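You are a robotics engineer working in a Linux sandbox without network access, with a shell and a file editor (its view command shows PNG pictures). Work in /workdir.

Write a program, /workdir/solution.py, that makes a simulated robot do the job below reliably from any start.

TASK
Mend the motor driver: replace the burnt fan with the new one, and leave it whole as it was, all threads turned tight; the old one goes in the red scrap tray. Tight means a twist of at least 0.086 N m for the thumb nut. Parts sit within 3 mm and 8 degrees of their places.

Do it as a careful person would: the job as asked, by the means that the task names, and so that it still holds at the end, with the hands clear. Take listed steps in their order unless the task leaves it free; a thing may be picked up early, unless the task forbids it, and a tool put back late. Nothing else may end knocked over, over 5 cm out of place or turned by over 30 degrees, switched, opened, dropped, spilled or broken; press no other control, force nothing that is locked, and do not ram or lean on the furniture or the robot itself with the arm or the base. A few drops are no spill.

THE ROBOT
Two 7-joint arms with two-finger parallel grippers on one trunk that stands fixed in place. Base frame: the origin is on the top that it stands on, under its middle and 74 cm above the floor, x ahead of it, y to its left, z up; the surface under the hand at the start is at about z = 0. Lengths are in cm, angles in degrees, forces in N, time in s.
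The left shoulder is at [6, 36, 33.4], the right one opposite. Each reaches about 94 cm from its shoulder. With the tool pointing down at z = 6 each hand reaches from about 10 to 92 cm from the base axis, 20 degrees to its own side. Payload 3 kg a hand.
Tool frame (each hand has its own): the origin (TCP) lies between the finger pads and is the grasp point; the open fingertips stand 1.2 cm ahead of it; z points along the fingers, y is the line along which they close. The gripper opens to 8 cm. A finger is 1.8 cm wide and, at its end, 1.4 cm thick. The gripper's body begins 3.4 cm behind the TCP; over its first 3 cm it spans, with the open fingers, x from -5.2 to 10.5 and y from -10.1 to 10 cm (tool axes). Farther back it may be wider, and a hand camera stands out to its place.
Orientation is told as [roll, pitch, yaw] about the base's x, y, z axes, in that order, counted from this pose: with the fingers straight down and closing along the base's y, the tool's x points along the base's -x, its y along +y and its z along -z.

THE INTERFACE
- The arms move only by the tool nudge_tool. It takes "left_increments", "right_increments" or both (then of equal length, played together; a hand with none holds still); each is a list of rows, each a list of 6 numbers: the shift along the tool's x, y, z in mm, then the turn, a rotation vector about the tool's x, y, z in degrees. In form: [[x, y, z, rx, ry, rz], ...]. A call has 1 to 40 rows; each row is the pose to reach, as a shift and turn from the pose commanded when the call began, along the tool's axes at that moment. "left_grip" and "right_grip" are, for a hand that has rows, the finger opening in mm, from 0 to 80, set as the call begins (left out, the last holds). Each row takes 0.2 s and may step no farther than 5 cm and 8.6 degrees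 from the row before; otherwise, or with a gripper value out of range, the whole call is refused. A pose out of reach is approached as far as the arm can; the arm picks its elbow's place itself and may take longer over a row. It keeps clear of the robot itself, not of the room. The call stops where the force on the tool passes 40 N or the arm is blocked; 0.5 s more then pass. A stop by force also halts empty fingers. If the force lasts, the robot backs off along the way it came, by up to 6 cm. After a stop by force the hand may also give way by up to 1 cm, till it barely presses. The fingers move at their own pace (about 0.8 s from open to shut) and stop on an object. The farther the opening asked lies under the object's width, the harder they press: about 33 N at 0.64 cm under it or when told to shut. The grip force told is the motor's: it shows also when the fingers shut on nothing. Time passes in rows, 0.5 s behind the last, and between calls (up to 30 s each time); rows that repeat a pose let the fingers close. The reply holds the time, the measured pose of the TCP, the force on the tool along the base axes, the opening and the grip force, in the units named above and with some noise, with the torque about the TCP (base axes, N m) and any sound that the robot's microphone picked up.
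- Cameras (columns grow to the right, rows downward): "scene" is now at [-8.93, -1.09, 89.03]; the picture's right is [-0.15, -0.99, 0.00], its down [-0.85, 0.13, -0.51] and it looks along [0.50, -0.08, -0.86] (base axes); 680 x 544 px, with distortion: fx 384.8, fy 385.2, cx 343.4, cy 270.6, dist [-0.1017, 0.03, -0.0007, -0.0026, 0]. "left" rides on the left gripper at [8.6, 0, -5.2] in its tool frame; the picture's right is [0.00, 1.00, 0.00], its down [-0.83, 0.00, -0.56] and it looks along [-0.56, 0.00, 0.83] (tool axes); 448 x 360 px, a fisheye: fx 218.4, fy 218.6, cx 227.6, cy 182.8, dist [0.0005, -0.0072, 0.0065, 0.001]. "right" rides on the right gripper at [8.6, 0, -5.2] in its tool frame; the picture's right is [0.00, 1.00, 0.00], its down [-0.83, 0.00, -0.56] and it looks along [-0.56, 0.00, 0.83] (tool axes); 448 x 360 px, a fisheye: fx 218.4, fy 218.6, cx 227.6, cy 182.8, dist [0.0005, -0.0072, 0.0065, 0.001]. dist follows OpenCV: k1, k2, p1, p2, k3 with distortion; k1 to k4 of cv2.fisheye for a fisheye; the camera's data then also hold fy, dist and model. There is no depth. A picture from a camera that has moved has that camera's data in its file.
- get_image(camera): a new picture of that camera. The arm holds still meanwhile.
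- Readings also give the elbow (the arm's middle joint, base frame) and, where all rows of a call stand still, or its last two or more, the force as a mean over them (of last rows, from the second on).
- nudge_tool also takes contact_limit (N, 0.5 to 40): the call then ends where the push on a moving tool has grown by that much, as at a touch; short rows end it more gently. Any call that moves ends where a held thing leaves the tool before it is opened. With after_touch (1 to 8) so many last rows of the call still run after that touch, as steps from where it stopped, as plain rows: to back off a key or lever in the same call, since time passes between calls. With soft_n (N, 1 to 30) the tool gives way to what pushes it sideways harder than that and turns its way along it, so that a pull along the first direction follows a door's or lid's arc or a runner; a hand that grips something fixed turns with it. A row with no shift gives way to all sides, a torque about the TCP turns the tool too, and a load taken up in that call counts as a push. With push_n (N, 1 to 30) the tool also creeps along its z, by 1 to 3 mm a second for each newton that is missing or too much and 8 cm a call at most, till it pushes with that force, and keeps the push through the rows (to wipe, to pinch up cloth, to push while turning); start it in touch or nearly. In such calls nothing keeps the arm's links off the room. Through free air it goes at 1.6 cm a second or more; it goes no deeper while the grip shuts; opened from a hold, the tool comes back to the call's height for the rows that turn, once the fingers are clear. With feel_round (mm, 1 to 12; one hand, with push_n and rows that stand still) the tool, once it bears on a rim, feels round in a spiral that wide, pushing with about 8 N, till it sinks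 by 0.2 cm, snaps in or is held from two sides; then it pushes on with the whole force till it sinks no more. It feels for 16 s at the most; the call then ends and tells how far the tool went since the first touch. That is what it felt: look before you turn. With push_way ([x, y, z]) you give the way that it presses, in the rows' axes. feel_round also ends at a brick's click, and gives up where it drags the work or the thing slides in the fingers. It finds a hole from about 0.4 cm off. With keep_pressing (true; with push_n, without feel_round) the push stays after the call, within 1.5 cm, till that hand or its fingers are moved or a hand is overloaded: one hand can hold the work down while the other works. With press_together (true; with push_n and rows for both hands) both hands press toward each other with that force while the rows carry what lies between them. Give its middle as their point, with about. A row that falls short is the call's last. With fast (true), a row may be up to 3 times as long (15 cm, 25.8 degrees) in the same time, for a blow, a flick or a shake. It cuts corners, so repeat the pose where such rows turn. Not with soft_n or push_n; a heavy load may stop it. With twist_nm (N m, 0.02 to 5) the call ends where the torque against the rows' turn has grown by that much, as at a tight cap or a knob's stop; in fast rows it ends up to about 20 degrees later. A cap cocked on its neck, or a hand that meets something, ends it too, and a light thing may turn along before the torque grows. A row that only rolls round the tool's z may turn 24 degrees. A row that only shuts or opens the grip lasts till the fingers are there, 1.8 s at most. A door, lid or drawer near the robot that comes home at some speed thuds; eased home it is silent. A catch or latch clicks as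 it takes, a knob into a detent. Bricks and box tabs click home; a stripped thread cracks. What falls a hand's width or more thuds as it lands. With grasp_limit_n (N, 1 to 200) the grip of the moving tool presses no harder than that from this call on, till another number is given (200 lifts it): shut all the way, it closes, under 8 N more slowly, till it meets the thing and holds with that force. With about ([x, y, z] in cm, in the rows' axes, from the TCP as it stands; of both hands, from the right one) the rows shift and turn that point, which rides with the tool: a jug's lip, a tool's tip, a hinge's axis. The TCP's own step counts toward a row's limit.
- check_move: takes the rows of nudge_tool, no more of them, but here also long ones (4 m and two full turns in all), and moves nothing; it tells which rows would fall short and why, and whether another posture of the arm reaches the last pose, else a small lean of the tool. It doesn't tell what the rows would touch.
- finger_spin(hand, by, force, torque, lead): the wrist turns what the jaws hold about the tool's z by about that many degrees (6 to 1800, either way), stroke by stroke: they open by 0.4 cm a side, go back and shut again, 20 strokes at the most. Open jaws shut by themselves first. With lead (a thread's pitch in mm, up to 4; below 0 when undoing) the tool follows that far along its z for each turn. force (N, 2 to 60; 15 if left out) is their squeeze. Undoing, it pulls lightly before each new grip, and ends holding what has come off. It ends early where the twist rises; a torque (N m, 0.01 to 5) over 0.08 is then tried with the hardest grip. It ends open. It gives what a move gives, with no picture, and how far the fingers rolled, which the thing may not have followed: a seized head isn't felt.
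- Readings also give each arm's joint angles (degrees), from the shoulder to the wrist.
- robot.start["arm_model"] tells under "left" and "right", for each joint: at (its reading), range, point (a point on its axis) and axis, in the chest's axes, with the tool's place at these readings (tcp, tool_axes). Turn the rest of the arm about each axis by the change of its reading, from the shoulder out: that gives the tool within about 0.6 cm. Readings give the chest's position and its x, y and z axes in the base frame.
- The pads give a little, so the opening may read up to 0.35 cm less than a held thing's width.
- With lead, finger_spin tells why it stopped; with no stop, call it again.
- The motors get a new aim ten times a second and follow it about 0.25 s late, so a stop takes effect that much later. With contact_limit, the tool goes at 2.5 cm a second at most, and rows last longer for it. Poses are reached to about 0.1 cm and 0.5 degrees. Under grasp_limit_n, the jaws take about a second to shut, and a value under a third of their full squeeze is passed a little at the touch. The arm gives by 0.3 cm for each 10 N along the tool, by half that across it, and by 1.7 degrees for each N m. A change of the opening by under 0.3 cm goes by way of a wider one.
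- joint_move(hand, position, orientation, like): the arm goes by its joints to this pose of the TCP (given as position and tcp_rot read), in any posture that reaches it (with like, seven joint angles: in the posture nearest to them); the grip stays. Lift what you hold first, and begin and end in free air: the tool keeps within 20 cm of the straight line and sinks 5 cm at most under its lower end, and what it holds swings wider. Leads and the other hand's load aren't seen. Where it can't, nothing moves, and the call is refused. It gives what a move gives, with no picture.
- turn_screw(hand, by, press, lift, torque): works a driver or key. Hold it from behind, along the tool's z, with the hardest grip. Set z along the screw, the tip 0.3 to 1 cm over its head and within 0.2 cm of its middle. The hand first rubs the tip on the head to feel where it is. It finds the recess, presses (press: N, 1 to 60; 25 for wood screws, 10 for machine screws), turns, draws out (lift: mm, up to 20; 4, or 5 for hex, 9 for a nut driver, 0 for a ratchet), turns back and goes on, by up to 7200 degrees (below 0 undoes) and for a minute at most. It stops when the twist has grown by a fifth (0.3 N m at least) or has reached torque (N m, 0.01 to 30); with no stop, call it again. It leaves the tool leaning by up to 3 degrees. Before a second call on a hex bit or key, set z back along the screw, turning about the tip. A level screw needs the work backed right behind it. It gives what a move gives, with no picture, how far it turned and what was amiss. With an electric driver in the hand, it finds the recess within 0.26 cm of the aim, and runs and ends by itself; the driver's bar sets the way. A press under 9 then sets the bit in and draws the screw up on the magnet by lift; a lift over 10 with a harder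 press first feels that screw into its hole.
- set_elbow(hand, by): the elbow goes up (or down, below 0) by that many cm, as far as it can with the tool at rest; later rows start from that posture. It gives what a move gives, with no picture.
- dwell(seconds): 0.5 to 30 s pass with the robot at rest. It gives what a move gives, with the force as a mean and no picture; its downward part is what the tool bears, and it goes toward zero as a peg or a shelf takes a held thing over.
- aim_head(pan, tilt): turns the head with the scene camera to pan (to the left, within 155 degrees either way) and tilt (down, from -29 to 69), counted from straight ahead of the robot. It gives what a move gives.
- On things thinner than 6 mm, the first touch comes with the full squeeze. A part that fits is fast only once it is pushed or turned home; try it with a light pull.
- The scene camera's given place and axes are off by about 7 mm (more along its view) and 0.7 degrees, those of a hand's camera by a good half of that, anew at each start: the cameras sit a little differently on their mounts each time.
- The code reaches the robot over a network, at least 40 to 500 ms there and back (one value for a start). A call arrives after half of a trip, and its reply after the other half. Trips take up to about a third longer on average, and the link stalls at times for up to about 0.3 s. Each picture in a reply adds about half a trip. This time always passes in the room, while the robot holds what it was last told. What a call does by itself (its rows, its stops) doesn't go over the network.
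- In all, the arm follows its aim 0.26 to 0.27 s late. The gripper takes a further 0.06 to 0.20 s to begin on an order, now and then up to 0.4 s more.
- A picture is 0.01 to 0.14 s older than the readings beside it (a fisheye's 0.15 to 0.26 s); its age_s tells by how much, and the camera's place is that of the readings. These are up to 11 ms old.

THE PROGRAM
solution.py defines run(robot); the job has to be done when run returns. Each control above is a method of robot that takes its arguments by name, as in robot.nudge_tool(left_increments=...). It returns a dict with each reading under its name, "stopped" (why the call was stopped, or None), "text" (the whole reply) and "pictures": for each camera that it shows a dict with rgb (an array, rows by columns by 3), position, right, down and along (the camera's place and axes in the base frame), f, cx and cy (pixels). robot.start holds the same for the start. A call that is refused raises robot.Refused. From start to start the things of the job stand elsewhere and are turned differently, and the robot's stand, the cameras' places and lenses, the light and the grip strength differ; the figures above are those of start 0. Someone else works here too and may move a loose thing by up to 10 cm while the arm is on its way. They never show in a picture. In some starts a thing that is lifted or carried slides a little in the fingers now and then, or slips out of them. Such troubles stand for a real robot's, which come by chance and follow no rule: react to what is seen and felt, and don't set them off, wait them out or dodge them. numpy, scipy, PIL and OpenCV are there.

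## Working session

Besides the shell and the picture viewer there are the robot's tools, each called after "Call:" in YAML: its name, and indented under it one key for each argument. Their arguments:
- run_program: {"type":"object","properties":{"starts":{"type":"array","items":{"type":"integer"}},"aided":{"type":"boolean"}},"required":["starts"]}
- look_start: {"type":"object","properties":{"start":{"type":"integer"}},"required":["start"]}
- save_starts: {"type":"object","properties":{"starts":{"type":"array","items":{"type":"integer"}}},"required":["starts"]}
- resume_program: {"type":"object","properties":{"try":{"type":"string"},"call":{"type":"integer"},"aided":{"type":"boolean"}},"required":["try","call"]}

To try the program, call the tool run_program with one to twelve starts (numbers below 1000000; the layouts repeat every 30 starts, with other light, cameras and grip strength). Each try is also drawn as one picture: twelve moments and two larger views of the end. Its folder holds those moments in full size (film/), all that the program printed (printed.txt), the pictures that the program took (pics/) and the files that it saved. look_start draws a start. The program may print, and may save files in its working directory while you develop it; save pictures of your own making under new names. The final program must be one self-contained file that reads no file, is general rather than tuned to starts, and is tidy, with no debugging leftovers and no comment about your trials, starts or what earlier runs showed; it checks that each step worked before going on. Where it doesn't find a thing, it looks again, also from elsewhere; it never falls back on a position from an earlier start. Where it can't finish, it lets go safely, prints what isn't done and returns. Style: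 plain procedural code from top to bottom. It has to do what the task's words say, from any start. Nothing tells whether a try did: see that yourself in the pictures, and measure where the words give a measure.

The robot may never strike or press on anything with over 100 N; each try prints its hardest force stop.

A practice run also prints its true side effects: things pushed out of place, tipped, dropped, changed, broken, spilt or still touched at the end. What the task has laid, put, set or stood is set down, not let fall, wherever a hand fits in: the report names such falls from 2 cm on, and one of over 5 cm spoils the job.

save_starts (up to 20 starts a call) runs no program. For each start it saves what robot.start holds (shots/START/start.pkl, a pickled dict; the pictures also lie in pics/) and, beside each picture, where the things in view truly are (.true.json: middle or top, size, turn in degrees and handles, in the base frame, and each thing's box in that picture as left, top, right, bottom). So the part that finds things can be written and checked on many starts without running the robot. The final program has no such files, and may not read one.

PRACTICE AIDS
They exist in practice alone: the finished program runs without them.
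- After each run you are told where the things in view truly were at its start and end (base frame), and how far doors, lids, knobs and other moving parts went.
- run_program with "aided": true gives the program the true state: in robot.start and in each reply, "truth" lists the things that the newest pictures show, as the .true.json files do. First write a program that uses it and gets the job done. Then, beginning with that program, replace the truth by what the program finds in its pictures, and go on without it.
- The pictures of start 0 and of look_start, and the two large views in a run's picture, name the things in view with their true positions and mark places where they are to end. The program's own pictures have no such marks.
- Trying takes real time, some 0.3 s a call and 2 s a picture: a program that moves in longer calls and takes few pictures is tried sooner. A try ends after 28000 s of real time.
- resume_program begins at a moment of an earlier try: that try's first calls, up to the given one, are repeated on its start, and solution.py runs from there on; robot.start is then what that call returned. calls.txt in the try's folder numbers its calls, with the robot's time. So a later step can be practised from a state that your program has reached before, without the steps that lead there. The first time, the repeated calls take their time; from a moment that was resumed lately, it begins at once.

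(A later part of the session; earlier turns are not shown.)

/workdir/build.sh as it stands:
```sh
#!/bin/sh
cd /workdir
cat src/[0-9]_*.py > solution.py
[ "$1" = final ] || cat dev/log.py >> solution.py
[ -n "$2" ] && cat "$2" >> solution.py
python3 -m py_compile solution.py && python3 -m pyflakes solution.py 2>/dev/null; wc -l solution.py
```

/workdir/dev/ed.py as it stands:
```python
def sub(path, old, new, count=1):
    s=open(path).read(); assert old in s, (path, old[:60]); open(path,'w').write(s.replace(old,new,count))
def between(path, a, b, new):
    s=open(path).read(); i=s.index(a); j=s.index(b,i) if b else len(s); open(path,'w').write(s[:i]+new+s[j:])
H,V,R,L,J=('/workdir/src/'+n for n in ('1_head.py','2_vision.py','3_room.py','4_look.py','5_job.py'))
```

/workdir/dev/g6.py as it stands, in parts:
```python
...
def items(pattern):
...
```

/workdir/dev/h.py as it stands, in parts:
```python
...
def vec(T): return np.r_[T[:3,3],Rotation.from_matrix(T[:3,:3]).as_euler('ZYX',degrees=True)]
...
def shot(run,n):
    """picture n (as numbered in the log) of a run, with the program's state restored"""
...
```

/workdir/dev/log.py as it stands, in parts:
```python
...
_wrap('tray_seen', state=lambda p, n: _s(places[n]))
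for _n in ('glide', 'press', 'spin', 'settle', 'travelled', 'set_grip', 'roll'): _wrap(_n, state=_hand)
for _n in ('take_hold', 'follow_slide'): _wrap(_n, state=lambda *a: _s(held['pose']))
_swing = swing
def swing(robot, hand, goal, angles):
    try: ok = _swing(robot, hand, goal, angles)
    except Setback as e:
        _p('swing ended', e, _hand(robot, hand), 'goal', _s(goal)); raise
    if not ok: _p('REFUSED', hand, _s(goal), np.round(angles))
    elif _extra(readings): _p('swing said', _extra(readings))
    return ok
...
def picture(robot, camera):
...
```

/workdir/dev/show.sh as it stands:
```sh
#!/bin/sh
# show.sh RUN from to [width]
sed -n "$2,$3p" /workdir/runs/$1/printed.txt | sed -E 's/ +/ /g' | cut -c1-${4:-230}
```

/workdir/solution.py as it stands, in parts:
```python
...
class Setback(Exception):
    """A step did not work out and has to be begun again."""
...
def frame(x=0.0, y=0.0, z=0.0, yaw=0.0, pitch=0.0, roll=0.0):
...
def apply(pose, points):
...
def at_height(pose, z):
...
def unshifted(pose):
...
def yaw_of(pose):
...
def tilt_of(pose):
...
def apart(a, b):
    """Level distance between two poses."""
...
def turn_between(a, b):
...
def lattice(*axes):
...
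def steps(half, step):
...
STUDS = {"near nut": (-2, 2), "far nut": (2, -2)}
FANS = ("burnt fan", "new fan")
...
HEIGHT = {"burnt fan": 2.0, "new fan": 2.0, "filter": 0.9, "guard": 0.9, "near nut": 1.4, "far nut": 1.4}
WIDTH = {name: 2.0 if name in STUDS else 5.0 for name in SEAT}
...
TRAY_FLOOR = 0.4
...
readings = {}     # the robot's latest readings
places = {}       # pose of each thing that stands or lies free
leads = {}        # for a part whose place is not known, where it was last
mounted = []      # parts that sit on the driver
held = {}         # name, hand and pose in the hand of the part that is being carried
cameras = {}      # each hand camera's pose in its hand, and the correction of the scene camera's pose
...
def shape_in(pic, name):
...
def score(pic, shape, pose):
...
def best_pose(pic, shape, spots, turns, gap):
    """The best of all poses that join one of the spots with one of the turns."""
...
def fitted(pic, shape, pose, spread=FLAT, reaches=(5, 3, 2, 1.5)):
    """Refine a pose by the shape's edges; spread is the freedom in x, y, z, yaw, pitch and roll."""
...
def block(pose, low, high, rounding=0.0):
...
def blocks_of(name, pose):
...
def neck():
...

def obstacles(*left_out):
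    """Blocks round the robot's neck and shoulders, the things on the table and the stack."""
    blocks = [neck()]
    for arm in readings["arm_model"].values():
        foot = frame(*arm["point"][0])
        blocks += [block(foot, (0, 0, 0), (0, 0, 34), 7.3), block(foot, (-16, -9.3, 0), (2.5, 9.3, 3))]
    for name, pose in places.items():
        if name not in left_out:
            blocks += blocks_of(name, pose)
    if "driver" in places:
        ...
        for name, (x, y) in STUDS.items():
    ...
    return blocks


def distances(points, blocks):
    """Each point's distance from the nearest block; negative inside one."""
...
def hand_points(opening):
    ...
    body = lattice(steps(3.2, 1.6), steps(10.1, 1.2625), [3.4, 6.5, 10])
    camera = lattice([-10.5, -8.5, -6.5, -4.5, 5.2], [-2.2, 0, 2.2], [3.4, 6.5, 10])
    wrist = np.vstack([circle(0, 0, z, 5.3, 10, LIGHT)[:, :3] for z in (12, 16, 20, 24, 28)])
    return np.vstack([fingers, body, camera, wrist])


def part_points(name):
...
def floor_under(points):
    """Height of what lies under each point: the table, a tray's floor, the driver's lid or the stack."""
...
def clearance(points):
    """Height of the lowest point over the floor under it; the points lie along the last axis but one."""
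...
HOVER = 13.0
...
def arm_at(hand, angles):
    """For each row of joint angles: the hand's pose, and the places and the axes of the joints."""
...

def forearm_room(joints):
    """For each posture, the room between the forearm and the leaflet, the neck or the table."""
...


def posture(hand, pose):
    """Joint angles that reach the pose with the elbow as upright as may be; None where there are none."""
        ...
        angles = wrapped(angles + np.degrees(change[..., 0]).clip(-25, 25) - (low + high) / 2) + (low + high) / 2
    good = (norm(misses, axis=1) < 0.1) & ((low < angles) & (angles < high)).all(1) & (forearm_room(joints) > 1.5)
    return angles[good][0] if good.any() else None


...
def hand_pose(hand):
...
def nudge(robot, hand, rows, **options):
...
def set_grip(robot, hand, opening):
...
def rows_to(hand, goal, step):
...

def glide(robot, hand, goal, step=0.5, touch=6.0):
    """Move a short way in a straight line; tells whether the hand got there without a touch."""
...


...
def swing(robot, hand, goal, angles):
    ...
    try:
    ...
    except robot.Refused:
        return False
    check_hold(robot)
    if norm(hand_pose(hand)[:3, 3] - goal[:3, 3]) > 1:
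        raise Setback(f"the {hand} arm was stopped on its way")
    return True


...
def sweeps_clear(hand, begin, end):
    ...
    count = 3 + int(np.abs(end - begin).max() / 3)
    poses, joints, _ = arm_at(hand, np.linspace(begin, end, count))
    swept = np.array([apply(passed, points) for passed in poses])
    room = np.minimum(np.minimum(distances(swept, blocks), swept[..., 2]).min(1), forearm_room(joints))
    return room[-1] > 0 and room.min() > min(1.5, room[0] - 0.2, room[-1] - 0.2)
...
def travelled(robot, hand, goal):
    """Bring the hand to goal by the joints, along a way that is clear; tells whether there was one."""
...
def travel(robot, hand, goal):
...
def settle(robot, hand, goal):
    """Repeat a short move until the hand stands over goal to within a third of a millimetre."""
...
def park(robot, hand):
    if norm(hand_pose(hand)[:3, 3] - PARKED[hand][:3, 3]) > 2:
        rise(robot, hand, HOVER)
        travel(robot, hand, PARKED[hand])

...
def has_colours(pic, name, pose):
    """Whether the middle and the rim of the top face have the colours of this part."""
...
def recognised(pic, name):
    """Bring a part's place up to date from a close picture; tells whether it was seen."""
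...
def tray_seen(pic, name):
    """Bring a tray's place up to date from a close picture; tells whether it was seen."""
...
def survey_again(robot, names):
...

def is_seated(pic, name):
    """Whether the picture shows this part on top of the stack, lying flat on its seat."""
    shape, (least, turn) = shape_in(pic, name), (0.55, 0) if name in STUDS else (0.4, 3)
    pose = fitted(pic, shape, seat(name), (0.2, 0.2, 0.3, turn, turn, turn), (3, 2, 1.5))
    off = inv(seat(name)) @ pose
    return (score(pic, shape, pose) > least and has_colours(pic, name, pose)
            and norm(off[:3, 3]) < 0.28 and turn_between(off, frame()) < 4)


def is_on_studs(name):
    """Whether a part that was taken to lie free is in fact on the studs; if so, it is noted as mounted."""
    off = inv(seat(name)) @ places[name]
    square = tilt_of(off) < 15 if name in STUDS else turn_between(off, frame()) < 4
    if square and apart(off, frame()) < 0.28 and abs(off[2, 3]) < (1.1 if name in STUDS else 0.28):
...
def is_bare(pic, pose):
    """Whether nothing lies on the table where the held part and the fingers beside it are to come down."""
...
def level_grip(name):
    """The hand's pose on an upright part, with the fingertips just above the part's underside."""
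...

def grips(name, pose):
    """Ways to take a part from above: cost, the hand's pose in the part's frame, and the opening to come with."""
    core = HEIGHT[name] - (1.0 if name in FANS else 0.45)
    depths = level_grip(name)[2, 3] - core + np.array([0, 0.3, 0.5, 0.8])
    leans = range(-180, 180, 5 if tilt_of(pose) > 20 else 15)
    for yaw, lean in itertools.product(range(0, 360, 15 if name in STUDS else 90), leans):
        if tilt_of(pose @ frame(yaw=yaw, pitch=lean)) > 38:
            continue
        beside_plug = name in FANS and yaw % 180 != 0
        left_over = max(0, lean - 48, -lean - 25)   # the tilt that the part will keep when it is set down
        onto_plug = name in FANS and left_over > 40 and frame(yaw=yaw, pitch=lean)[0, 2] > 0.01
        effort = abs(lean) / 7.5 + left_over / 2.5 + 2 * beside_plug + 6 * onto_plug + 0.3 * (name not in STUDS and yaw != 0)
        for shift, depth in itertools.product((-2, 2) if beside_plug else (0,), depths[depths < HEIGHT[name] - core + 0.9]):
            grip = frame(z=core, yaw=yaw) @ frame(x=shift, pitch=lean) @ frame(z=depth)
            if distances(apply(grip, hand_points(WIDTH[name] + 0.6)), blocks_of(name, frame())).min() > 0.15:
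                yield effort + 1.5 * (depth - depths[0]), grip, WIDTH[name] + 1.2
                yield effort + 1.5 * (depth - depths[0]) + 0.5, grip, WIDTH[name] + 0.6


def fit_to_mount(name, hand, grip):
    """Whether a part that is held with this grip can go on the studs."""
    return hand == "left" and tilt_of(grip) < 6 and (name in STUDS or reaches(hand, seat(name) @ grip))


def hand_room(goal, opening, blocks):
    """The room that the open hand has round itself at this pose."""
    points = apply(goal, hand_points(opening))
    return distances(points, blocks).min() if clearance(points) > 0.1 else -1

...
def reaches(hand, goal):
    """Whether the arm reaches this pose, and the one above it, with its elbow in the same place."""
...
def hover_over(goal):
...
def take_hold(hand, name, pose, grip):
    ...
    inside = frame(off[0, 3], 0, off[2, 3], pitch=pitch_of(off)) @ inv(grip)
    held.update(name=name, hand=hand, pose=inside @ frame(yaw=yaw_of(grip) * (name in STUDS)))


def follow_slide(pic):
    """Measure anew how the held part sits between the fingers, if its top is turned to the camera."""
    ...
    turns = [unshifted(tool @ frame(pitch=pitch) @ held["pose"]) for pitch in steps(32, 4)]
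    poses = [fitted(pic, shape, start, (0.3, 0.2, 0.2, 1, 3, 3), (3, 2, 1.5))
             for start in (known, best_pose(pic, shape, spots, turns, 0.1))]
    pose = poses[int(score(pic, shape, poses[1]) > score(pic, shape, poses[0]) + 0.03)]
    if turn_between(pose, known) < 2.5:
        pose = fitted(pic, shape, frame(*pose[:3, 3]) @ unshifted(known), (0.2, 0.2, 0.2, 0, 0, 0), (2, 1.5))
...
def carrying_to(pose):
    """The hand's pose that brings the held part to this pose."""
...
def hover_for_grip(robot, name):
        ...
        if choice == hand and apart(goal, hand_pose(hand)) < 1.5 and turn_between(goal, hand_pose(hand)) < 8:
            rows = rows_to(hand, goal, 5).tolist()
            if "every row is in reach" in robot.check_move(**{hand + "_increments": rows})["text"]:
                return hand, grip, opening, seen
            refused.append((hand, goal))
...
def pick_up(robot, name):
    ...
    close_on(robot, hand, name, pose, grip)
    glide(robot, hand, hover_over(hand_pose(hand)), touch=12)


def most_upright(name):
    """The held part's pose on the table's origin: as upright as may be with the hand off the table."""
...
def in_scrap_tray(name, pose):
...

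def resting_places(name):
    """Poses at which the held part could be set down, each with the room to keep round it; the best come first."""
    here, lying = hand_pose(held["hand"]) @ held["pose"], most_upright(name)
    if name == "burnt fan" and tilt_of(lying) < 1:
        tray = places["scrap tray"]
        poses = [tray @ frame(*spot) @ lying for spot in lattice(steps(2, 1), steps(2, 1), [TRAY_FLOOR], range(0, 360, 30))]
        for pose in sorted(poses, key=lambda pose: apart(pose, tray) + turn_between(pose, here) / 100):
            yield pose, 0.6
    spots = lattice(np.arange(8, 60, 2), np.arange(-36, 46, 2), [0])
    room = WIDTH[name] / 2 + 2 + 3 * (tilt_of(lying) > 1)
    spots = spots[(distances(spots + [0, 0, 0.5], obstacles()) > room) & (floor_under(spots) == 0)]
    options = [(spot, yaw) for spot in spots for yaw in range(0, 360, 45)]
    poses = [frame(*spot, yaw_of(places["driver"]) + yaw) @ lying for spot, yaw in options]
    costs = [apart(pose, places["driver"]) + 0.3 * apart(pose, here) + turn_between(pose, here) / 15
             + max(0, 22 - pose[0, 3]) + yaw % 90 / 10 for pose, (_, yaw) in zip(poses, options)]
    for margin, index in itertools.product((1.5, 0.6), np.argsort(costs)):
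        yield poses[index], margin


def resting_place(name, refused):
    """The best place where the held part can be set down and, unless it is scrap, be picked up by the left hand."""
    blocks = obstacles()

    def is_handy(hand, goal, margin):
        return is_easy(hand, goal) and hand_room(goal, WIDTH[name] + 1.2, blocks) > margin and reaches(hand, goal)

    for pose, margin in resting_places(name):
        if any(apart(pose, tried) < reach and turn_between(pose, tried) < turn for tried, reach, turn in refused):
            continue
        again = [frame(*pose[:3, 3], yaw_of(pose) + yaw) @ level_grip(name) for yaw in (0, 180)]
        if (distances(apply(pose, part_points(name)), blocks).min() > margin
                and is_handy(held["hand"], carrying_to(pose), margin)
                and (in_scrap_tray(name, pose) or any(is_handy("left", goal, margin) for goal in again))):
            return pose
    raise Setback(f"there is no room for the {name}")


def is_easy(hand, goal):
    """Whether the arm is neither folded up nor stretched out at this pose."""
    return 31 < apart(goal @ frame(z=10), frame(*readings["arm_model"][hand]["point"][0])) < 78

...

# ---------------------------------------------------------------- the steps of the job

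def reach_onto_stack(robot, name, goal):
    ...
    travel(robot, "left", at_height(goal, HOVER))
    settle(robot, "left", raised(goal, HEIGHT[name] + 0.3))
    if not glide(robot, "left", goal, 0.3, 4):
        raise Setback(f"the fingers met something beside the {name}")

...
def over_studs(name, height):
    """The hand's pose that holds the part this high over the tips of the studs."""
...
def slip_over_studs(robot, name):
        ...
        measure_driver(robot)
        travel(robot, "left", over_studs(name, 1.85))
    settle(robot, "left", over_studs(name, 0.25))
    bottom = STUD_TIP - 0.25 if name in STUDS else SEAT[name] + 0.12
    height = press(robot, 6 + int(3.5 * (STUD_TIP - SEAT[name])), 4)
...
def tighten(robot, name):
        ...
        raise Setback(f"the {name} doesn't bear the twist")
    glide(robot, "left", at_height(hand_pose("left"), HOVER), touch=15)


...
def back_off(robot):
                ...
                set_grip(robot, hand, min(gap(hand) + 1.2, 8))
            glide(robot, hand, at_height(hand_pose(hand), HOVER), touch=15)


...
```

View /tmp/a.png

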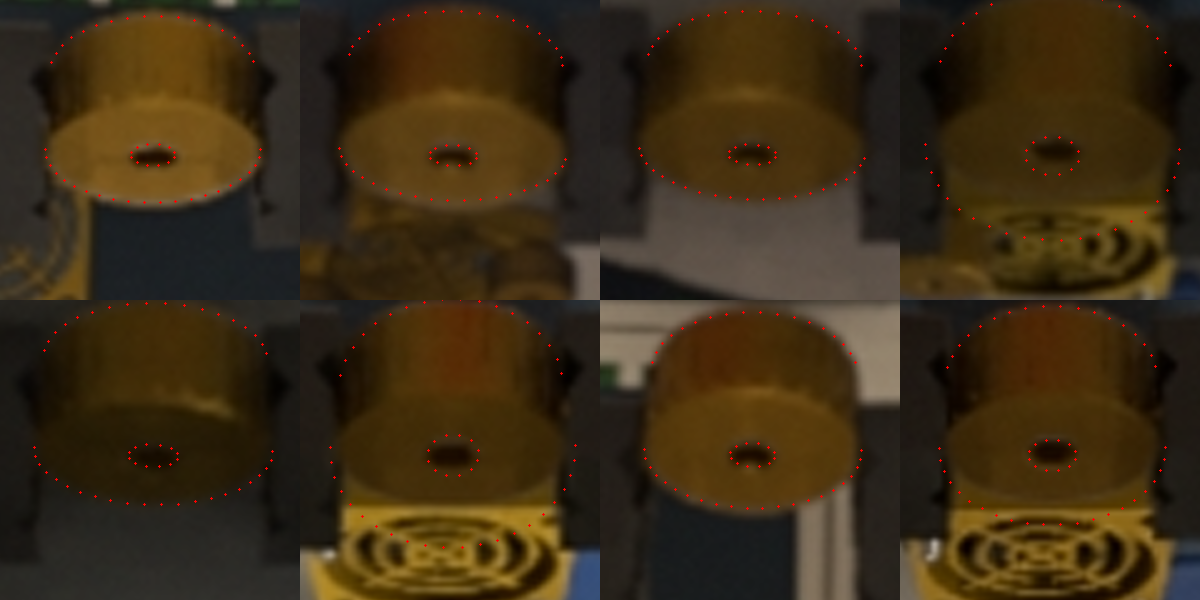

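```bash
cd /workdir && dev/show.sh 025_start12 262 276 200; echo ...; dev/show.sh 025_start0 286 312 250 | grep -v route; echo ...;  dev/show.sh 025_start11 226 246 180
```

```text
 714 best_grip filter () -> (left [0.0,0.0,1.4,0.0,0.0,0.0] 6.20) 
 717 travelled left [16.02,-10.05,13.0,0.49,0.0,-0.0] -> True at [15.97,-10.11,12.96,0.4,0.0,0.0] j3 4 gap 6.00 F[0.7, 0.9, 0.2] T0.04 
 718 set_grip left 6.20 -> None at [15.99,-10.09,12.97,0.4,0.0,-0.1] j3 4 gap 6.24 F[0.9, 0.5, -0.3] T0.01 
 720 picture 36 left 
 720 tray_seen pic scrap tray -> True [21.98,-23.17,0.0,33.06,0.0,0.0]
 720 likeliest pic filter 0.15 -> ([15.99,-10.07,0.0,0.35,-0.0,-0.0] 1.00) 
 720 spotted pic filter 0.15 -> [15.99,-10.07,0.0,0.35,-0.0,-0.0] 
 720 best_grip filter () -> (left [0.0,0.0,1.4,0.0,0.0,0.0] 6.20) 
 721 settle left [15.99,-10.07,13.0,0.35,-0.0,-0.0] -> None at [15.99,-10.09,12.97,0.4,0.0,-0.1] j3 4 gap 6.24 F[0.2, -0.2, -0.1] T0.02 
 726 glide left [15.99,-10.07,3.1,0.35,-0.0,-0.0] -> True at [16.05,-10.03,3.2,0.4,0.0,-0.1] j3 3 gap 6.24 F[0.9, -0.2, -0.3] T0.01 
 727 picture 37 left dust filter (9.6, -6.0, 0.5) y-90.0 t0
 727 ! pick_up filter the filter has been moved
 727 ! slip_over_studs filter the filter has been moved
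Setback: the filter has been moved.
 732 glide left [16.05,-10.03,13.0,0.4,0.0,-0.1] touch=15 -> True at [15.98,-10.04,13.01,0.4,0.0,-0.1] j3 5 gap 6.24 F[0.1, 0.0, -0.2] T0.01 
...
 723 travelled left [31.7,-0.57,13.0,0.28,0.0,-0.0] -> True at [31.72,-0.52,12.96,0.0,0.0,-0.1] j3 -3 gap 4.92 F[-0.5, 0.1, 0.2] T0.02 
 724 picture 43 left new fan (32.1, -0.5, 12.3) y91.0 t0
 724 aligned_by_lid pic [27.11,-3.59,-0.0,0.28,0.0,-0.0] -> [27.13,-3.6,-0.0,0.37,0.0,-0.0] 
 729 travelled left [27.19,-3.6,13.16,-179.63,0.0,-0.0] -> True at [27.18,-3.59,13.15,-179.6,0.1,0.2] j3 7 gap 4.92 F[-0.1, 0.2, 0.0] T-0.02 
 730 settle left [27.19,-3.6,11.56,-179.63,0.0,-0.0] -> None at [27.17,-3.59,11.57,-179.7,0.0,0.1] j3 7 gap 4.92 F[-0.2, 0.2, 0.3] T-0.01 
 735 press 22 4 -> 6.51 at [27.19,-3.58,8.22,-179.7,0.0,0.1] j3 6 gap 4.92 F[0.1, -0.1, -0.6] T0.01 
 738 press 15 8 -> 5.28 at [27.21,-3.67,6.99,-179.8,-0.3,0.0] j3 6 gap 4.92 F[-1.6, 0.1, 7.5] T-0.03 
 742 press 15 8 -> 5.28 at [27.21,-3.67,6.99,-179.8,-0.3,0.0] j3 6 gap 4.92 F[-1.1, 0.3, 6.9] T-0.03 
 747 glide left [27.21,-3.67,13.0,-179.8,-0.3,0.0] 0.30 15 -> True at [27.13,-3.59,12.64,-179.7,0.0,0.1] j3 9 gap 4.92 F[0.2, -0.8, -0.6] T0.01 
 752 travelled left [31.71,-0.57,13.0,0.37,0.0,-0.0] -> True at [31.7,-0.58,13.03,0.1,0.0,0.0] j3 -3 gap 4.92 F[-1.0, -1.2, -0.8] T-0.01 
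 753 picture 44 left new fan (32.1, -0.6, 12.1) y90.0 t1
 753 aligned_by_lid pic [27.13,-3.6,-0.0,0.37,0.0,-0.0] -> [27.12,-3.61,-0.0,0.27,0.0,-0.0] 
 753 ! slip_over_studs new fan the new fan doesn't go down on the studs
Setback: the new fan doesn't go down on the studs.
 753 > slip_over_studs new fan
 758 travelled left [27.18,-3.6,13.16,-179.73,0.0,-0.0] -> True at [27.14,-3.6,13.2,-179.4,0.0,0.0] j3 7 gap 4.92 F[0.2, -0.4, 0.0] T0.01 
 759 picture 45 left new fan (26.7, -3.6, 12.2) y-90.0 t1
 759 follow_slide pic -> None [0.1,0.01,-1.98,-180.0,0.0,-0.0]
 765 travelled left [31.71,-0.59,13.0,0.27,0.0,-0.0] -> True at [31.7,-0.61,12.99,-0.1,0.0,-0.2] j3 -4 gap 4.92 F[-0.4, -0.4, 1.1] T0.0 
 766 picture 46 left new fan (32.1, -0.6, 12.0) y90.0 t1
 766 aligned_by_lid pic [27.12,-3.61,-0.0,0.27,0.0,-0.0] -> [27.13,-3.59,-0.0,0.19,0.0,-0.0] 
 771 travelled left [27.23,-3.59,13.43,-179.81,0.0,-0.0] -> True at [27.19,-3.59,13.42,-179.7,0.1,-0.1] j3 7 gap 4.92 F[-0.2, 1.4, -0.6] T0.02 
 772 settle left [27.23,-3.59,11.83,-179.81,0.0,-0.0] -> None at [27.24,-3.6,11.86,-179.6,0.1,-0.1] j3 7 gap 4.92 F[-0.7, 0.6, 0.2] T0.05 
 777 press 22 4 -> 6.77 at [27.18,-3.57,8.75,-179.6,0.0,-0.1] j3 6 gap 4.92 F[0.4, 0.6, -0.7] T-0.01 
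 780 press 15 8 -> 4.99 at [27.18,-3.65,6.97,-179.7,-0.2,0.0] j3 6 gap 4.92 F[-1.5, 0.2, 7.9] T-0.04 
 782 set_grip left 6.00 -> None at [27.18,-3.66,6.96,-179.8,-0.2,0.0] j3 6 gap 6.04 F[0.6, -0.9, -0.1] T-0.02 
 784 glide left [27.18,-3.66,9.96,-179.8,-0.2,0.0] touch=15 -> True at [27.29,-3.53,9.67,-179.8,-0.2,-0.1] j3 8 gap 6.04 F[0.2, 0.0, 0.5] T0.0 
...
 638 likeliest pic new fan 0.15 -> ([8.96,20.67,0.0,-40.95,-0.0,0.0] 0.88) 
 638 spotted pic new fan 0.15 -> [8.96,20.67,0.0,139.05,0.0,-0.0] 
 638 best_grip new fan ((right [8.95,20.67,1.7,138.82,-0.0,-0.0])) -> (right [-0.18,0.0,1.68,0.0,-15.0,0.0] 6.20) 
 641 settle right [9.1,20.55,13.0,139.05,-15.0,-0.0] -> None at [9.1,20.55,12.99,139.0,-14.9,0.0] j3 -2 gap 6.24 F[0.6, 0.8, -0.1] T0.04 
 645 glide right [9.1,20.55,4.48,139.05,-15.0,-0.0] -> True at [9.04,20.57,4.48,139.0,-14.9,0.0] j3 3 gap 6.24 F[-0.3, 0.2, 0.1] T0.01 
 648 settle right [9.1,20.55,3.98,139.05,-15.0,-0.0] -> None at [9.12,20.58,3.96,139.0,-14.9,0.0] j3 5 gap 6.24 F[0.4, 1.0, -0.3] T0.0 
 650 glide right [9.1,20.55,1.68,139.05,-15.0,-0.0] 0.30 4 -> True at [9.08,20.54,1.67,139.0,-14.9,0.0] j3 6 gap 6.24 F[-0.3, 0.2, -0.1] T-0.01 
 652 set_grip right 0 -> None at [9.08,20.53,1.66,139.0,-14.9,0.0] j3 7 gap 4.89 F[0.1, 0.0, 0.2] T-0.02 
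 652 take_hold right new fan [8.96,20.67,0.0,139.05,0.0,-0.0] [-0.18,0.0,1.68,0.0,-15.0,0.0] -> None [-0.25,0.0,-1.65,0.0,14.9,0.0]
 658 set_grip right 5.60 -> None at [9.11,20.44,9.74,139.0,-14.9,0.0] j3 3 gap 5.63 F[0.1, 0.0, -1.0] T0.0 
 658 ! glide right [9.08,20.53,13.0,139.0,-14.9,0.0] touch=12 the new fan has slipped out of the fingers
 658 ! pick_up new fan the new fan has slipped out of the fingers
 658 ! slip_over_studs new fan the new fan has slipped out of the fingers
Setback: the new fan has slipped out of the fingers.
 660 glide right [9.11,20.44,13.0,139.0,-14.9,0.0] touch=15 -> True at [9.11,20.43,13.09,139.0,-14.9,0.0] j3 2 gap 5.63 F[-0.3, 0.5, 1.6] T-0.04 
 660 > slip_over_studs new fan
 660 > pick_up new fan
 660 > search new fan
 660 > examine new fan 11
 660 route None cpu 12.9 [84.3, 18.6, 2.1, 129.4, 26.9, 25.3, -76.6]
 660 travelled right [10.46,20.56,14.0,0.0,0.0,0.0] -> False at [9.11,20.43,13.09,139.0,-14.9,0.0] j3 2 gap 5.63 F[-0.3, 0.5, 1.6] T-0.04 
```

```bash
cd /workdir && cat > /tmp/e.py <<'EOF'
exec(open('/workdir/dev/ed.py').read())
# outline of the hand
sub(R,'''    camera = lattice([-10.5, -8.5, -6.5, -4.5, 5.2], [-2.2, 0, 2.2], [3.4, 6.5, 10])
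''','''    camera = np.vstack([lattice([x], [-2.2, 0, 2.2], [low, 7.5, 10])
                        for x, low in ((-10.5, 5.5), (-8.5, 4.2), (-6.5, 3.4), (-4.5, 3.4), (5.25, 4.6))])
''')
between(R,'def obstacles(*left_out):','    for name, pose in places.items():\n        if name not in left_out','''def robot_body():
    """Blocks round the robot's neck and shoulders, as wide as the robot keeps off them."""
    blocks = [neck()]
    for arm in readings["arm_model"].values():
        foot = frame(*arm["point"][0])
        blocks += [block(foot, (0, 0, 0), (0, 0, 34), 8.3), block(foot, (0, 0, 0), (0, 0, 6), 9.5),
                   block(foot, (-16, -9.3, 0), (2.5, 9.3, 3))]
    return blocks


def obstacles(*left_out):
    """Blocks round the robot's body, the things on the table and the stack."""
    blocks = robot_body()
''')
between(R,'def forearm_room(joints):','def posture(','''def forearm_room(joints, axes):
    """For each posture, the room between the forearm and the leaflet, the neck or the table."""
    middles = joints[:, 5:6] + np.linspace(0, 1, 7)[:, None] * (joints[:, 3:4] - joints[:, 5:6])
    blocks = blocks_of("leaflet", places["leaflet"]) if "leaflet" in places else []
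    flanks = [distances(middles + side * axes[:, 5:6], [neck()]) - 6 for side in (-3.7, 3.7)]
    return np.min([distances(middles, blocks) - 7.5, middles[..., 2] - 12, *flanks], axis=(0, 2))


''')
sub(R,'''    good = (norm(misses, axis=1) < 0.1) & ((low < angles) & (angles < high)).all(1) & (forearm_room(joints) > 1.5)
''','''    good = (norm(misses, axis=1) < 0.1) & ((low < angles) & (angles < high)).all(1)
    good &= forearm_room(joints, axes) > 1.5
''')
sub(R,'poses, joints, _ = arm_at(hand, np.linspace(begin, end, count))','poses, joints, axes = arm_at(hand, np.linspace(begin, end, count))')
sub(R,'.min(1), forearm_room(joints))','.min(1), forearm_room(joints, axes))')
between(R,'def glide(robot, hand, goal','def swing(','''def can_glide(robot, hand, goal):
    return "every row is in reach" in robot.check_move(**{hand + "_increments": rows_to(hand, goal, 5).tolist()})["text"]


def glide(robot, hand, goal, step=0.5, touch=6.0):
    """Move a short way in a straight line; tells whether the hand got there without a touch."""
    if nudge(robot, hand, rows_to(hand, goal, step), contact_limit=touch)["stopped"]:
        return False
    if norm((hand_pose(hand) - goal)[:3, 3]) > 0.7:
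        raise Setback(f"the {hand} arm falls short")
    return True


def rise(robot, hand, z):
    """Lift the hand to this height; by the joints, if the straight way comes too near the robot's body."""
    goal = at_height(hand_pose(hand), z)
    if hand_pose(hand)[2, 3] < z - 0.3:
        touched = nudge(robot, hand, rows_to(hand, goal, 0.5), contact_limit=15)["stopped"]
        if not touched and hand_pose(hand)[2, 3] < z - 0.7:
            swing(robot, hand, goal, readings[hand + "_joint angles"])


''')
between(L,'def is_seated(pic, name):','def is_on_studs(','''def is_seated(pic, name):
    """Whether the picture shows this part on top of the stack: flat on its seat or, a nut, anywhere up its stud."""
    shape = shape_in(pic, name)
    heights, least, turn = ((0, 0.25, 0.5, 0.75), 0.55, 0) if name in STUDS else ((0,), 0.4, 3)
    for start in (raised(seat(name), height) for height in heights):
        pose = fitted(pic, shape, start, (0.2, 0.2, 0.3, turn, turn, turn), (3, 2, 1.5))
        if (score(pic, shape, pose) > least and has_colours(pic, name, pose)
                and norm((pose - start)[:3, 3]) < 0.28 and turn_between(pose, start) < 4):
            return True
    return False


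''')
sub(L,'''        return False
    tilts = np.tile(''','''        return False
    if sum(is_seated(pic, name) for pic in pics) > 1:
        places[name] = seat(name)
        return True
    tilts = np.tile(''')
between(J,'def grips(name, pose):','def fit_to_mount(','''def grips(name, pose):
    """Ways to take a part from above: cost, the hand's pose in the part's frame, and the opening to come with."""
    nut, core = name in STUDS, HEIGHT[name] - (1.0 if name in FANS else 0.45)
    depth, points = level_grip(name)[2, 3] - core, hand_points(WIDTH[name] + 0.6)
    leeway = 0.45 if nut else HEIGHT[name] + 0.85 - core - depth   # by how much the grip may be less deep
    leans = range(-180, 180, 5 if tilt_of(pose) > 20 else 15)
    for yaw, lean in itertools.product(range(0, 360, 15 if nut else 90), leans):
        if tilt_of(pose @ frame(yaw=yaw, pitch=lean)) > 38:
            continue
        beside_plug = name in FANS and yaw % 180 != 0
        left_over = max(0, lean - 53, -lean - 35)   # the tilt that the part will keep when it is set down
        onto_plug = name in FANS and left_over > 30 and frame(yaw=yaw, pitch=lean)[0, 2] > 0.01
        effort = abs(lean) / 7.5 + left_over / 2.5 + 2 * beside_plug + 6 * onto_plug + 0.3 * (not nut and yaw != 0)
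        for along, off_pad in itertools.product((-2, 2) if beside_plug else (0,), (0, -0.45, 0.45) if nut else (0,)):
            deep = frame(z=core, yaw=yaw) @ frame(x=along, pitch=lean) @ frame(x=off_pad, z=depth)
            least = max(0, -0.03 - clearance(apply(pose @ deep, points))) / (pose @ deep)[2, 2]
            for back in np.arange(least, leeway, 0.27):
                grip, cost = deep @ frame(z=back), effort + 2 * abs(off_pad) + (8 if nut else 1.5) * back
                if distances(apply(grip, points), blocks_of(name, frame())).min() > 0.15:
                    yield cost, grip, WIDTH[name] + 1.2
                    yield cost + 0.5, grip, WIDTH[name] + 0.6


''')
sub(J,'if clearance(points) > 0.1 else -1','if clearance(points) > -0.1 else -1')
sub(J,'''    held.update(name=name, hand=hand, pose=inside @ frame(yaw=yaw_of(grip) * (name in STUDS)))
''','''    held.update(name=name, hand=hand, pose=inside @ frame(yaw=yaw_of(grip) * (name in STUDS)), refused=[])
''')
sub(J,'''    poses = [fitted(pic, shape, start, (0.3, 0.2, 0.2, 1, 3, 3), (3, 2, 1.5))
             for start in (known, best_pose(pic, shape, spots, turns, 0.1))]
    pose = poses[int(score(pic, shape, poses[1]) > score(pic, shape, poses[0]) + 0.03)]
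''','''    starts = [known] + [best_pose(pic, shape, spots, choice, 0.1) for choice in ([unshifted(known)], turns)]
    poses = [fitted(pic, shape, start, (0.3, 0.2, 0.2, 1, 3, 3), (3, 2, 1.5)) for start in starts]
    changes = [norm((pose - known)[:3, 3]) + turn_between(pose, known) / 5 for pose in poses]
    pose = poses[np.argmax([score(pic, shape, pose) - 0.04 * change for pose, change in zip(poses, changes)])]
''')
sub(J,'''            rows = rows_to(hand, goal, 5).tolist()
            if "every row is in reach" in robot.check_move(**{hand + "_increments": rows})["text"]:
''','''            if can_glide(robot, hand, goal):
''')
sub(J,'''    glide(robot, hand, hover_over(hand_pose(hand)), touch=12)
''','''    if not glide(robot, hand, hover_over(hand_pose(hand)), touch=12):
        let_go(robot)
        raise Setback(f"the {name} is caught")
''')
between(J,'def resting_places(name):','# ---------------------------------------------------------------- the steps of the job','''def resting_places(name):
    """Poses at which the held part could be set down, each with the room to keep round it; the best come first."""
    here, lying, body = hand_pose(held["hand"]) @ held["pose"], most_upright(name), robot_body()
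    if name == "burnt fan" and tilt_of(lying) < 1:
        tray, spots = places["scrap tray"], lattice(steps(2, 1), steps(2, 1), [TRAY_FLOOR], range(0, 360, 30))
        poses = [tray @ frame(*spot) @ lying for spot in spots]
        costs = [apart(pose, tray) + turn_between(pose, here) / 100
                 + 2 * max(0, 2.5 - hand_room(carrying_to(pose), WIDTH[name], body)) for pose in poses]
        for index in np.argsort(costs):
            yield poses[index], 0.6
    spots = lattice(np.arange(8, 60, 2), np.arange(-36, 46, 2), [0])
    room = WIDTH[name] / 2 + 2 + 3 * (tilt_of(lying) > 1)
    spots = spots[(distances(spots + [0, 0, 0.5], obstacles()) > room) & (floor_under(spots) == 0)]
    options = [(spot, yaw) for spot in spots for yaw in range(0, 360, 45)]
    poses = [frame(*spot, yaw_of(places["driver"]) + yaw) @ lying for spot, yaw in options]
    costs = [apart(pose, places["driver"]) + 0.3 * apart(pose, here) + turn_between(pose, here) / 15
             + max(0, 22 - pose[0, 3]) + yaw % 90 / 10 for pose, (_, yaw) in zip(poses, options)]
    for margin, index in itertools.product((1.5, 0.6), np.argsort(costs)):
        yield poses[index], margin


def resting_place(name):
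    """The best place where the held part can be set down and, unless it is scrap, be picked up by the left hand."""
    blocks = obstacles()

    def is_handy(hand, goal, margin):
        return is_easy(hand, goal) and hand_room(goal, WIDTH[name] + 1.2, blocks) > margin and reaches(hand, goal)

    for pose, margin in resting_places(name):
        if any(apart(pose, tried) < near and turn_between(pose, tried) < turn for tried, near, turn in held["refused"]):
            continue
        again = [frame(*pose[:3, 3], yaw_of(pose) + yaw) @ level_grip(name) for yaw in (0, 180)]
        if (distances(apply(pose, part_points(name)), blocks).min() > margin
                and is_handy(held["hand"], carrying_to(pose), margin)
                and (in_scrap_tray(name, pose) or any(is_handy("left", goal, margin) for goal in again))):
            return pose
    raise Setback(f"there is no room for the {name}")


def is_easy(hand, goal):
    """Whether the arm is neither folded up nor stretched out at this pose."""
    return 31 < apart(goal @ frame(z=10), frame(*readings["arm_model"][hand]["point"][0])) < 78


def hover_for_rest(robot):
    """Carry the held part over a place that is seen to be free for it; no place is tried twice."""
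    name, hand = held["name"], held["hand"]
    for _ in range(10):
        pose = resting_place(name)
        held["refused"].append((pose, 2.5, 20))
        if not (travelled(robot, hand, hover_over(carrying_to(pose))) and can_glide(robot, hand, carrying_to(pose))):
            continue
        pic = picture(robot, hand)
        follow_slide(pic)
        if in_scrap_tray(name, pose):
            before = places["scrap tray"]
            if not tray_seen(pic, "scrap tray"):
                survey_again(robot, ["scrap tray"])
            elif apart(before, places["scrap tray"]) < 1.5:
                return places["scrap tray"] @ inv(before) @ pose
        elif is_bare(pic, pose):
            return pose
        else:
            held["refused"].append((pose, WIDTH[name] + 1, 360))
    raise Setback(f"no free place is reached with the {name}")


def let_go(robot):
    name, hand = held["name"], held["hand"]
    leads[name] = hand_pose(hand) @ held["pose"]
    held.clear()
    set_grip(robot, hand, WIDTH[name] + 1)
    rise(robot, hand, hover_over(hand_pose(hand))[2, 3])


def put_down(robot):
    """Set the held part down as upright as the grip allows: the burnt fan in the scrap tray, any other on the table."""
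    name, hand = held["name"], held["hand"]
    pose = hover_for_rest(robot)
    clear = glide(robot, hand, raised(carrying_to(pose), 3.2 if in_scrap_tray(name, pose) else 2), touch=4)
    follow_slide(picture(robot, hand))
    if not (clear and glide(robot, hand, raised(carrying_to(pose), 0.5), touch=4)):
        held["refused"].append((pose, WIDTH[name] + 1, 360))
        raise Setback(f"the {name} met something on its way down")
    glide(robot, hand, raised(carrying_to(pose), -0.6), 0.08, 2.5)
    let_go(robot)
    if tilt_of(pose) < 1:
        places[name] = pose
        if not recognised(picture(robot, hand), name):
            del places[name]


''')
sub(J,'''    settle(robot, "left", raised(goal, HEIGHT[name] + 0.3))
    if not glide(robot, "left", goal, 0.3, 4):
''','''    if not glide(robot, "left", raised(goal, HEIGHT[name] + 0.3)):
        raise Setback(f"the hand met something over the {name}")
    settle(robot, "left", raised(goal, HEIGHT[name] + 0.3))
    if not glide(robot, "left", goal, 0.3, 4):
''')
sub(J,'''        travel(robot, "left", over_studs(name, 1.85))
''','''        travel(robot, "left", over_studs(name, 1.85))
        follow_slide(picture(robot, "left"))
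''')
sub(J,'''    glide(robot, "left", at_height(hand_pose("left"), HOVER), touch=15)
''','''    rise(robot, "left", HOVER)
''')
sub(J,'''            glide(robot, hand, at_height(hand_pose(hand), HOVER), touch=15)
''','''            rise(robot, hand, HOVER)
''')
sub(H,'held = {}         # name, hand and pose in the hand of the part that is being carried','held = {}         # the part that is being carried: name, hand, pose in the hand, and the places refused for it')
sub('/workdir/dev/log.py',"'glide', 'press',","'glide', 'rise', 'can_glide', 'press',")
EOF
python3 /tmp/e.py && ./build.sh final && python3 dev/lint.py solution.py
cat > dev/g7.py <<'EOF'
from g6 import *
import collections
E=collections.defaultdict(list)
for run,n,e,t in items('02[35]_start*'):
    if run=='025_start19' or abs(e['held']['pose'][0,2])>0.1 and e['held']['name'] in STUDS: continue
    pic=shot(run,n); name=held['name']; before=held['pose'].copy(); follow_slide(pic); p=hand_pose(held['hand'])@held['pose']
    c=apply(p,[-0.4*(name in FANS),0,HEIGHT[name]/2]); err=c-t['centre']; de=tilt_of(p)-t['tilt']
    E[name].append(np.r_[apply(unshifted(inv(hand_pose(held['hand']))),err),de])
    if norm(err)>0.25 or abs(de)>3: print(run,n,name,err.round(2),'tilt %.0f true %d'%(tilt_of(p),t['tilt']),vec(before).round(2))
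for k,v in E.items(): print(k,len(v),np.mean(v,0).round(2),np.std(v,0).round(2))
EOF
cd dev && OMP_NUM_THREADS=1 timeout 570 python3 g7.py; cat f5.py
```

```text
1625 solution.py
unused []
unused local name in leave
long lines [216, 533, 631, 637, 1184]
023_start3 30 new fan [ 0.05 -0.28  0.01] tilt 0 true 0 [-0.   -0.08 -1.67 90.   -0.2   0.1 ]
023_start3 31 new fan [ 0.98 -0.2  -0.53] tilt 0 true 4 [ 1.4   0.07 -2.42 90.43 -0.55 -4.1 ]
023_start8 14 far nut [-0.22  0.03  0.1 ] tilt 0 true 4 [-0.3   0.01 -1.23 -0.    3.92  0.04]
025_start15 13 far nut [-0.04 -0.23  0.18] tilt 0 true 0 [ 0.    0.   -1.45  0.    0.    0.  ]
near nut 66 [-0.06 -0.    0.01  0.02] [0.06 0.03 0.04 0.47]
far nut 65 [-0.07 -0.    0.03 -0.04] [0.06 0.03 0.05 0.61]
guard 68 [-0.02  0.    0.02  0.1 ] [0.03 0.03 0.03 0.1 ]
filter 75 [-0.03 -0.    0.04  0.09] [0.04 0.03 0.04 0.17]
burnt fan 46 [-0.02 -0.01  0.03  0.04] [0.04 0.03 0.04 0.4 ]
new fan 51 [ 0.05 -0.01  0.01 -0.05] [0.14 0.05 0.08 0.64]
"""planning only: recover the parts of the drop experiment"""
from f3 import *
import h
res={**pickle.load(open('/tmp/a.png.pkl','rb')),**pickle.load(open('/tmp/b.png.pkl','rb'))}
def put(hand,pose):
    readings[hand+'_position']=pose[:3,3]; readings[hand+'_tcp_rot']=vec(pose)[3:][::-1]; a=posture(hand,pose); assert a is not None,(hand,vec(pose)); readings[hand+'_joint angles']=a
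def go(hand,pose):
    if route(hand,pose,[]) is None: raise NoWay('no way %s %s'%(hand,vec(pose).round()))
    put(hand,pose)
def rest(name):
    refused=[]
    for _ in range(10):
        p=resting_place(name,refused)
        try: go(held['hand'],hover_over(carrying_to(p))); break
        except NoWay: refused.append((p,2.5,20))
    else: raise Setback('no rest reached')
    go(held['hand'],raised(carrying_to(p),3.2 if in_scrap_tray(name,p) else 2))
    hand=held['hand']; held.clear(); put(hand,hover_over(hand_pose(hand)))
    t=tilt_of(p); stable=(0 if t<29 else 35 if t<68 else 90 if t<117 else 180) if name in STUDS else (0 if t<68 else 90 if t<112 else 180)
    axis=np.cross([0,0,1],p[:3,2]); q=unshifted(p)
    if t>1: q[:3,:3]=Rotation.from_rotvec(axis/norm(axis)*(stable-t),degrees=True).as_matrix()@q[:3,:3]
    q=frame(*(centre_of(name,p)-centre_of(name,q))[:2],p[2,3]*(t<1)-apply(q,part_points(name))[:,2].min())@q
    if name in STUDS: q=frame(*q[:3,3],np.degrees(np.arctan2(q[1,2],q[0,2])),stable)
    places[name]=q; return 'put(%.0f,%.0f) t%.0f'%(*p[:2,3],t)
def pick(name):
    refused=[]
    for _ in range(12):
        hand,grip,op=best_grip(name,refused); put(other(hand),PARKED[other(hand)]); readings[hand+'_finger_gap']=op
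        try: go(hand,hover_over(places[name]@grip)); break
        except NoWay: refused.append((hand,places[name]@grip))
    else: raise Setback('no hand gets over')
    p=places.pop(name); put(hand,p@grip); take_hold(hand,name,p,grip); readings[hand+'_finger_gap']=WIDTH[name]; put(hand,hover_over(hand_pose(hand)))
    return '%s %.0f'%(hand[0],np.degrees(np.arctan2(-held['pose'][0,2],held['pose'][2,2])))
for run,name,ns,t in cases()[int(sys.argv[1]):int(sys.argv[2])]:
    if (run,name) not in res: continue
    shot(run,ns[0]); t0=time.process_time(); held.clear()
    for k in list(places):
        if k in SEAT and k!='new fan': del places[k]
    places[name]=res[run,name]; how=[]
    try:
        for _ in range(6):
            how.append(pick(name))
            if name!='burnt fan' and fit_to_mount(name,held['hand'],inv(held['pose'])): break
            how.append(rest(name))
            if name=='burnt fan' and is_put_away(name): break
        else: raise Setback('loops')
    except Setback as e: how.append('FAIL %s'%e)
    print(run[9:],name,t['centre'],t['tilt'],':',' > '.join(how),'cpu %.0f'%(time.process_time()-t0),flush=True)
```

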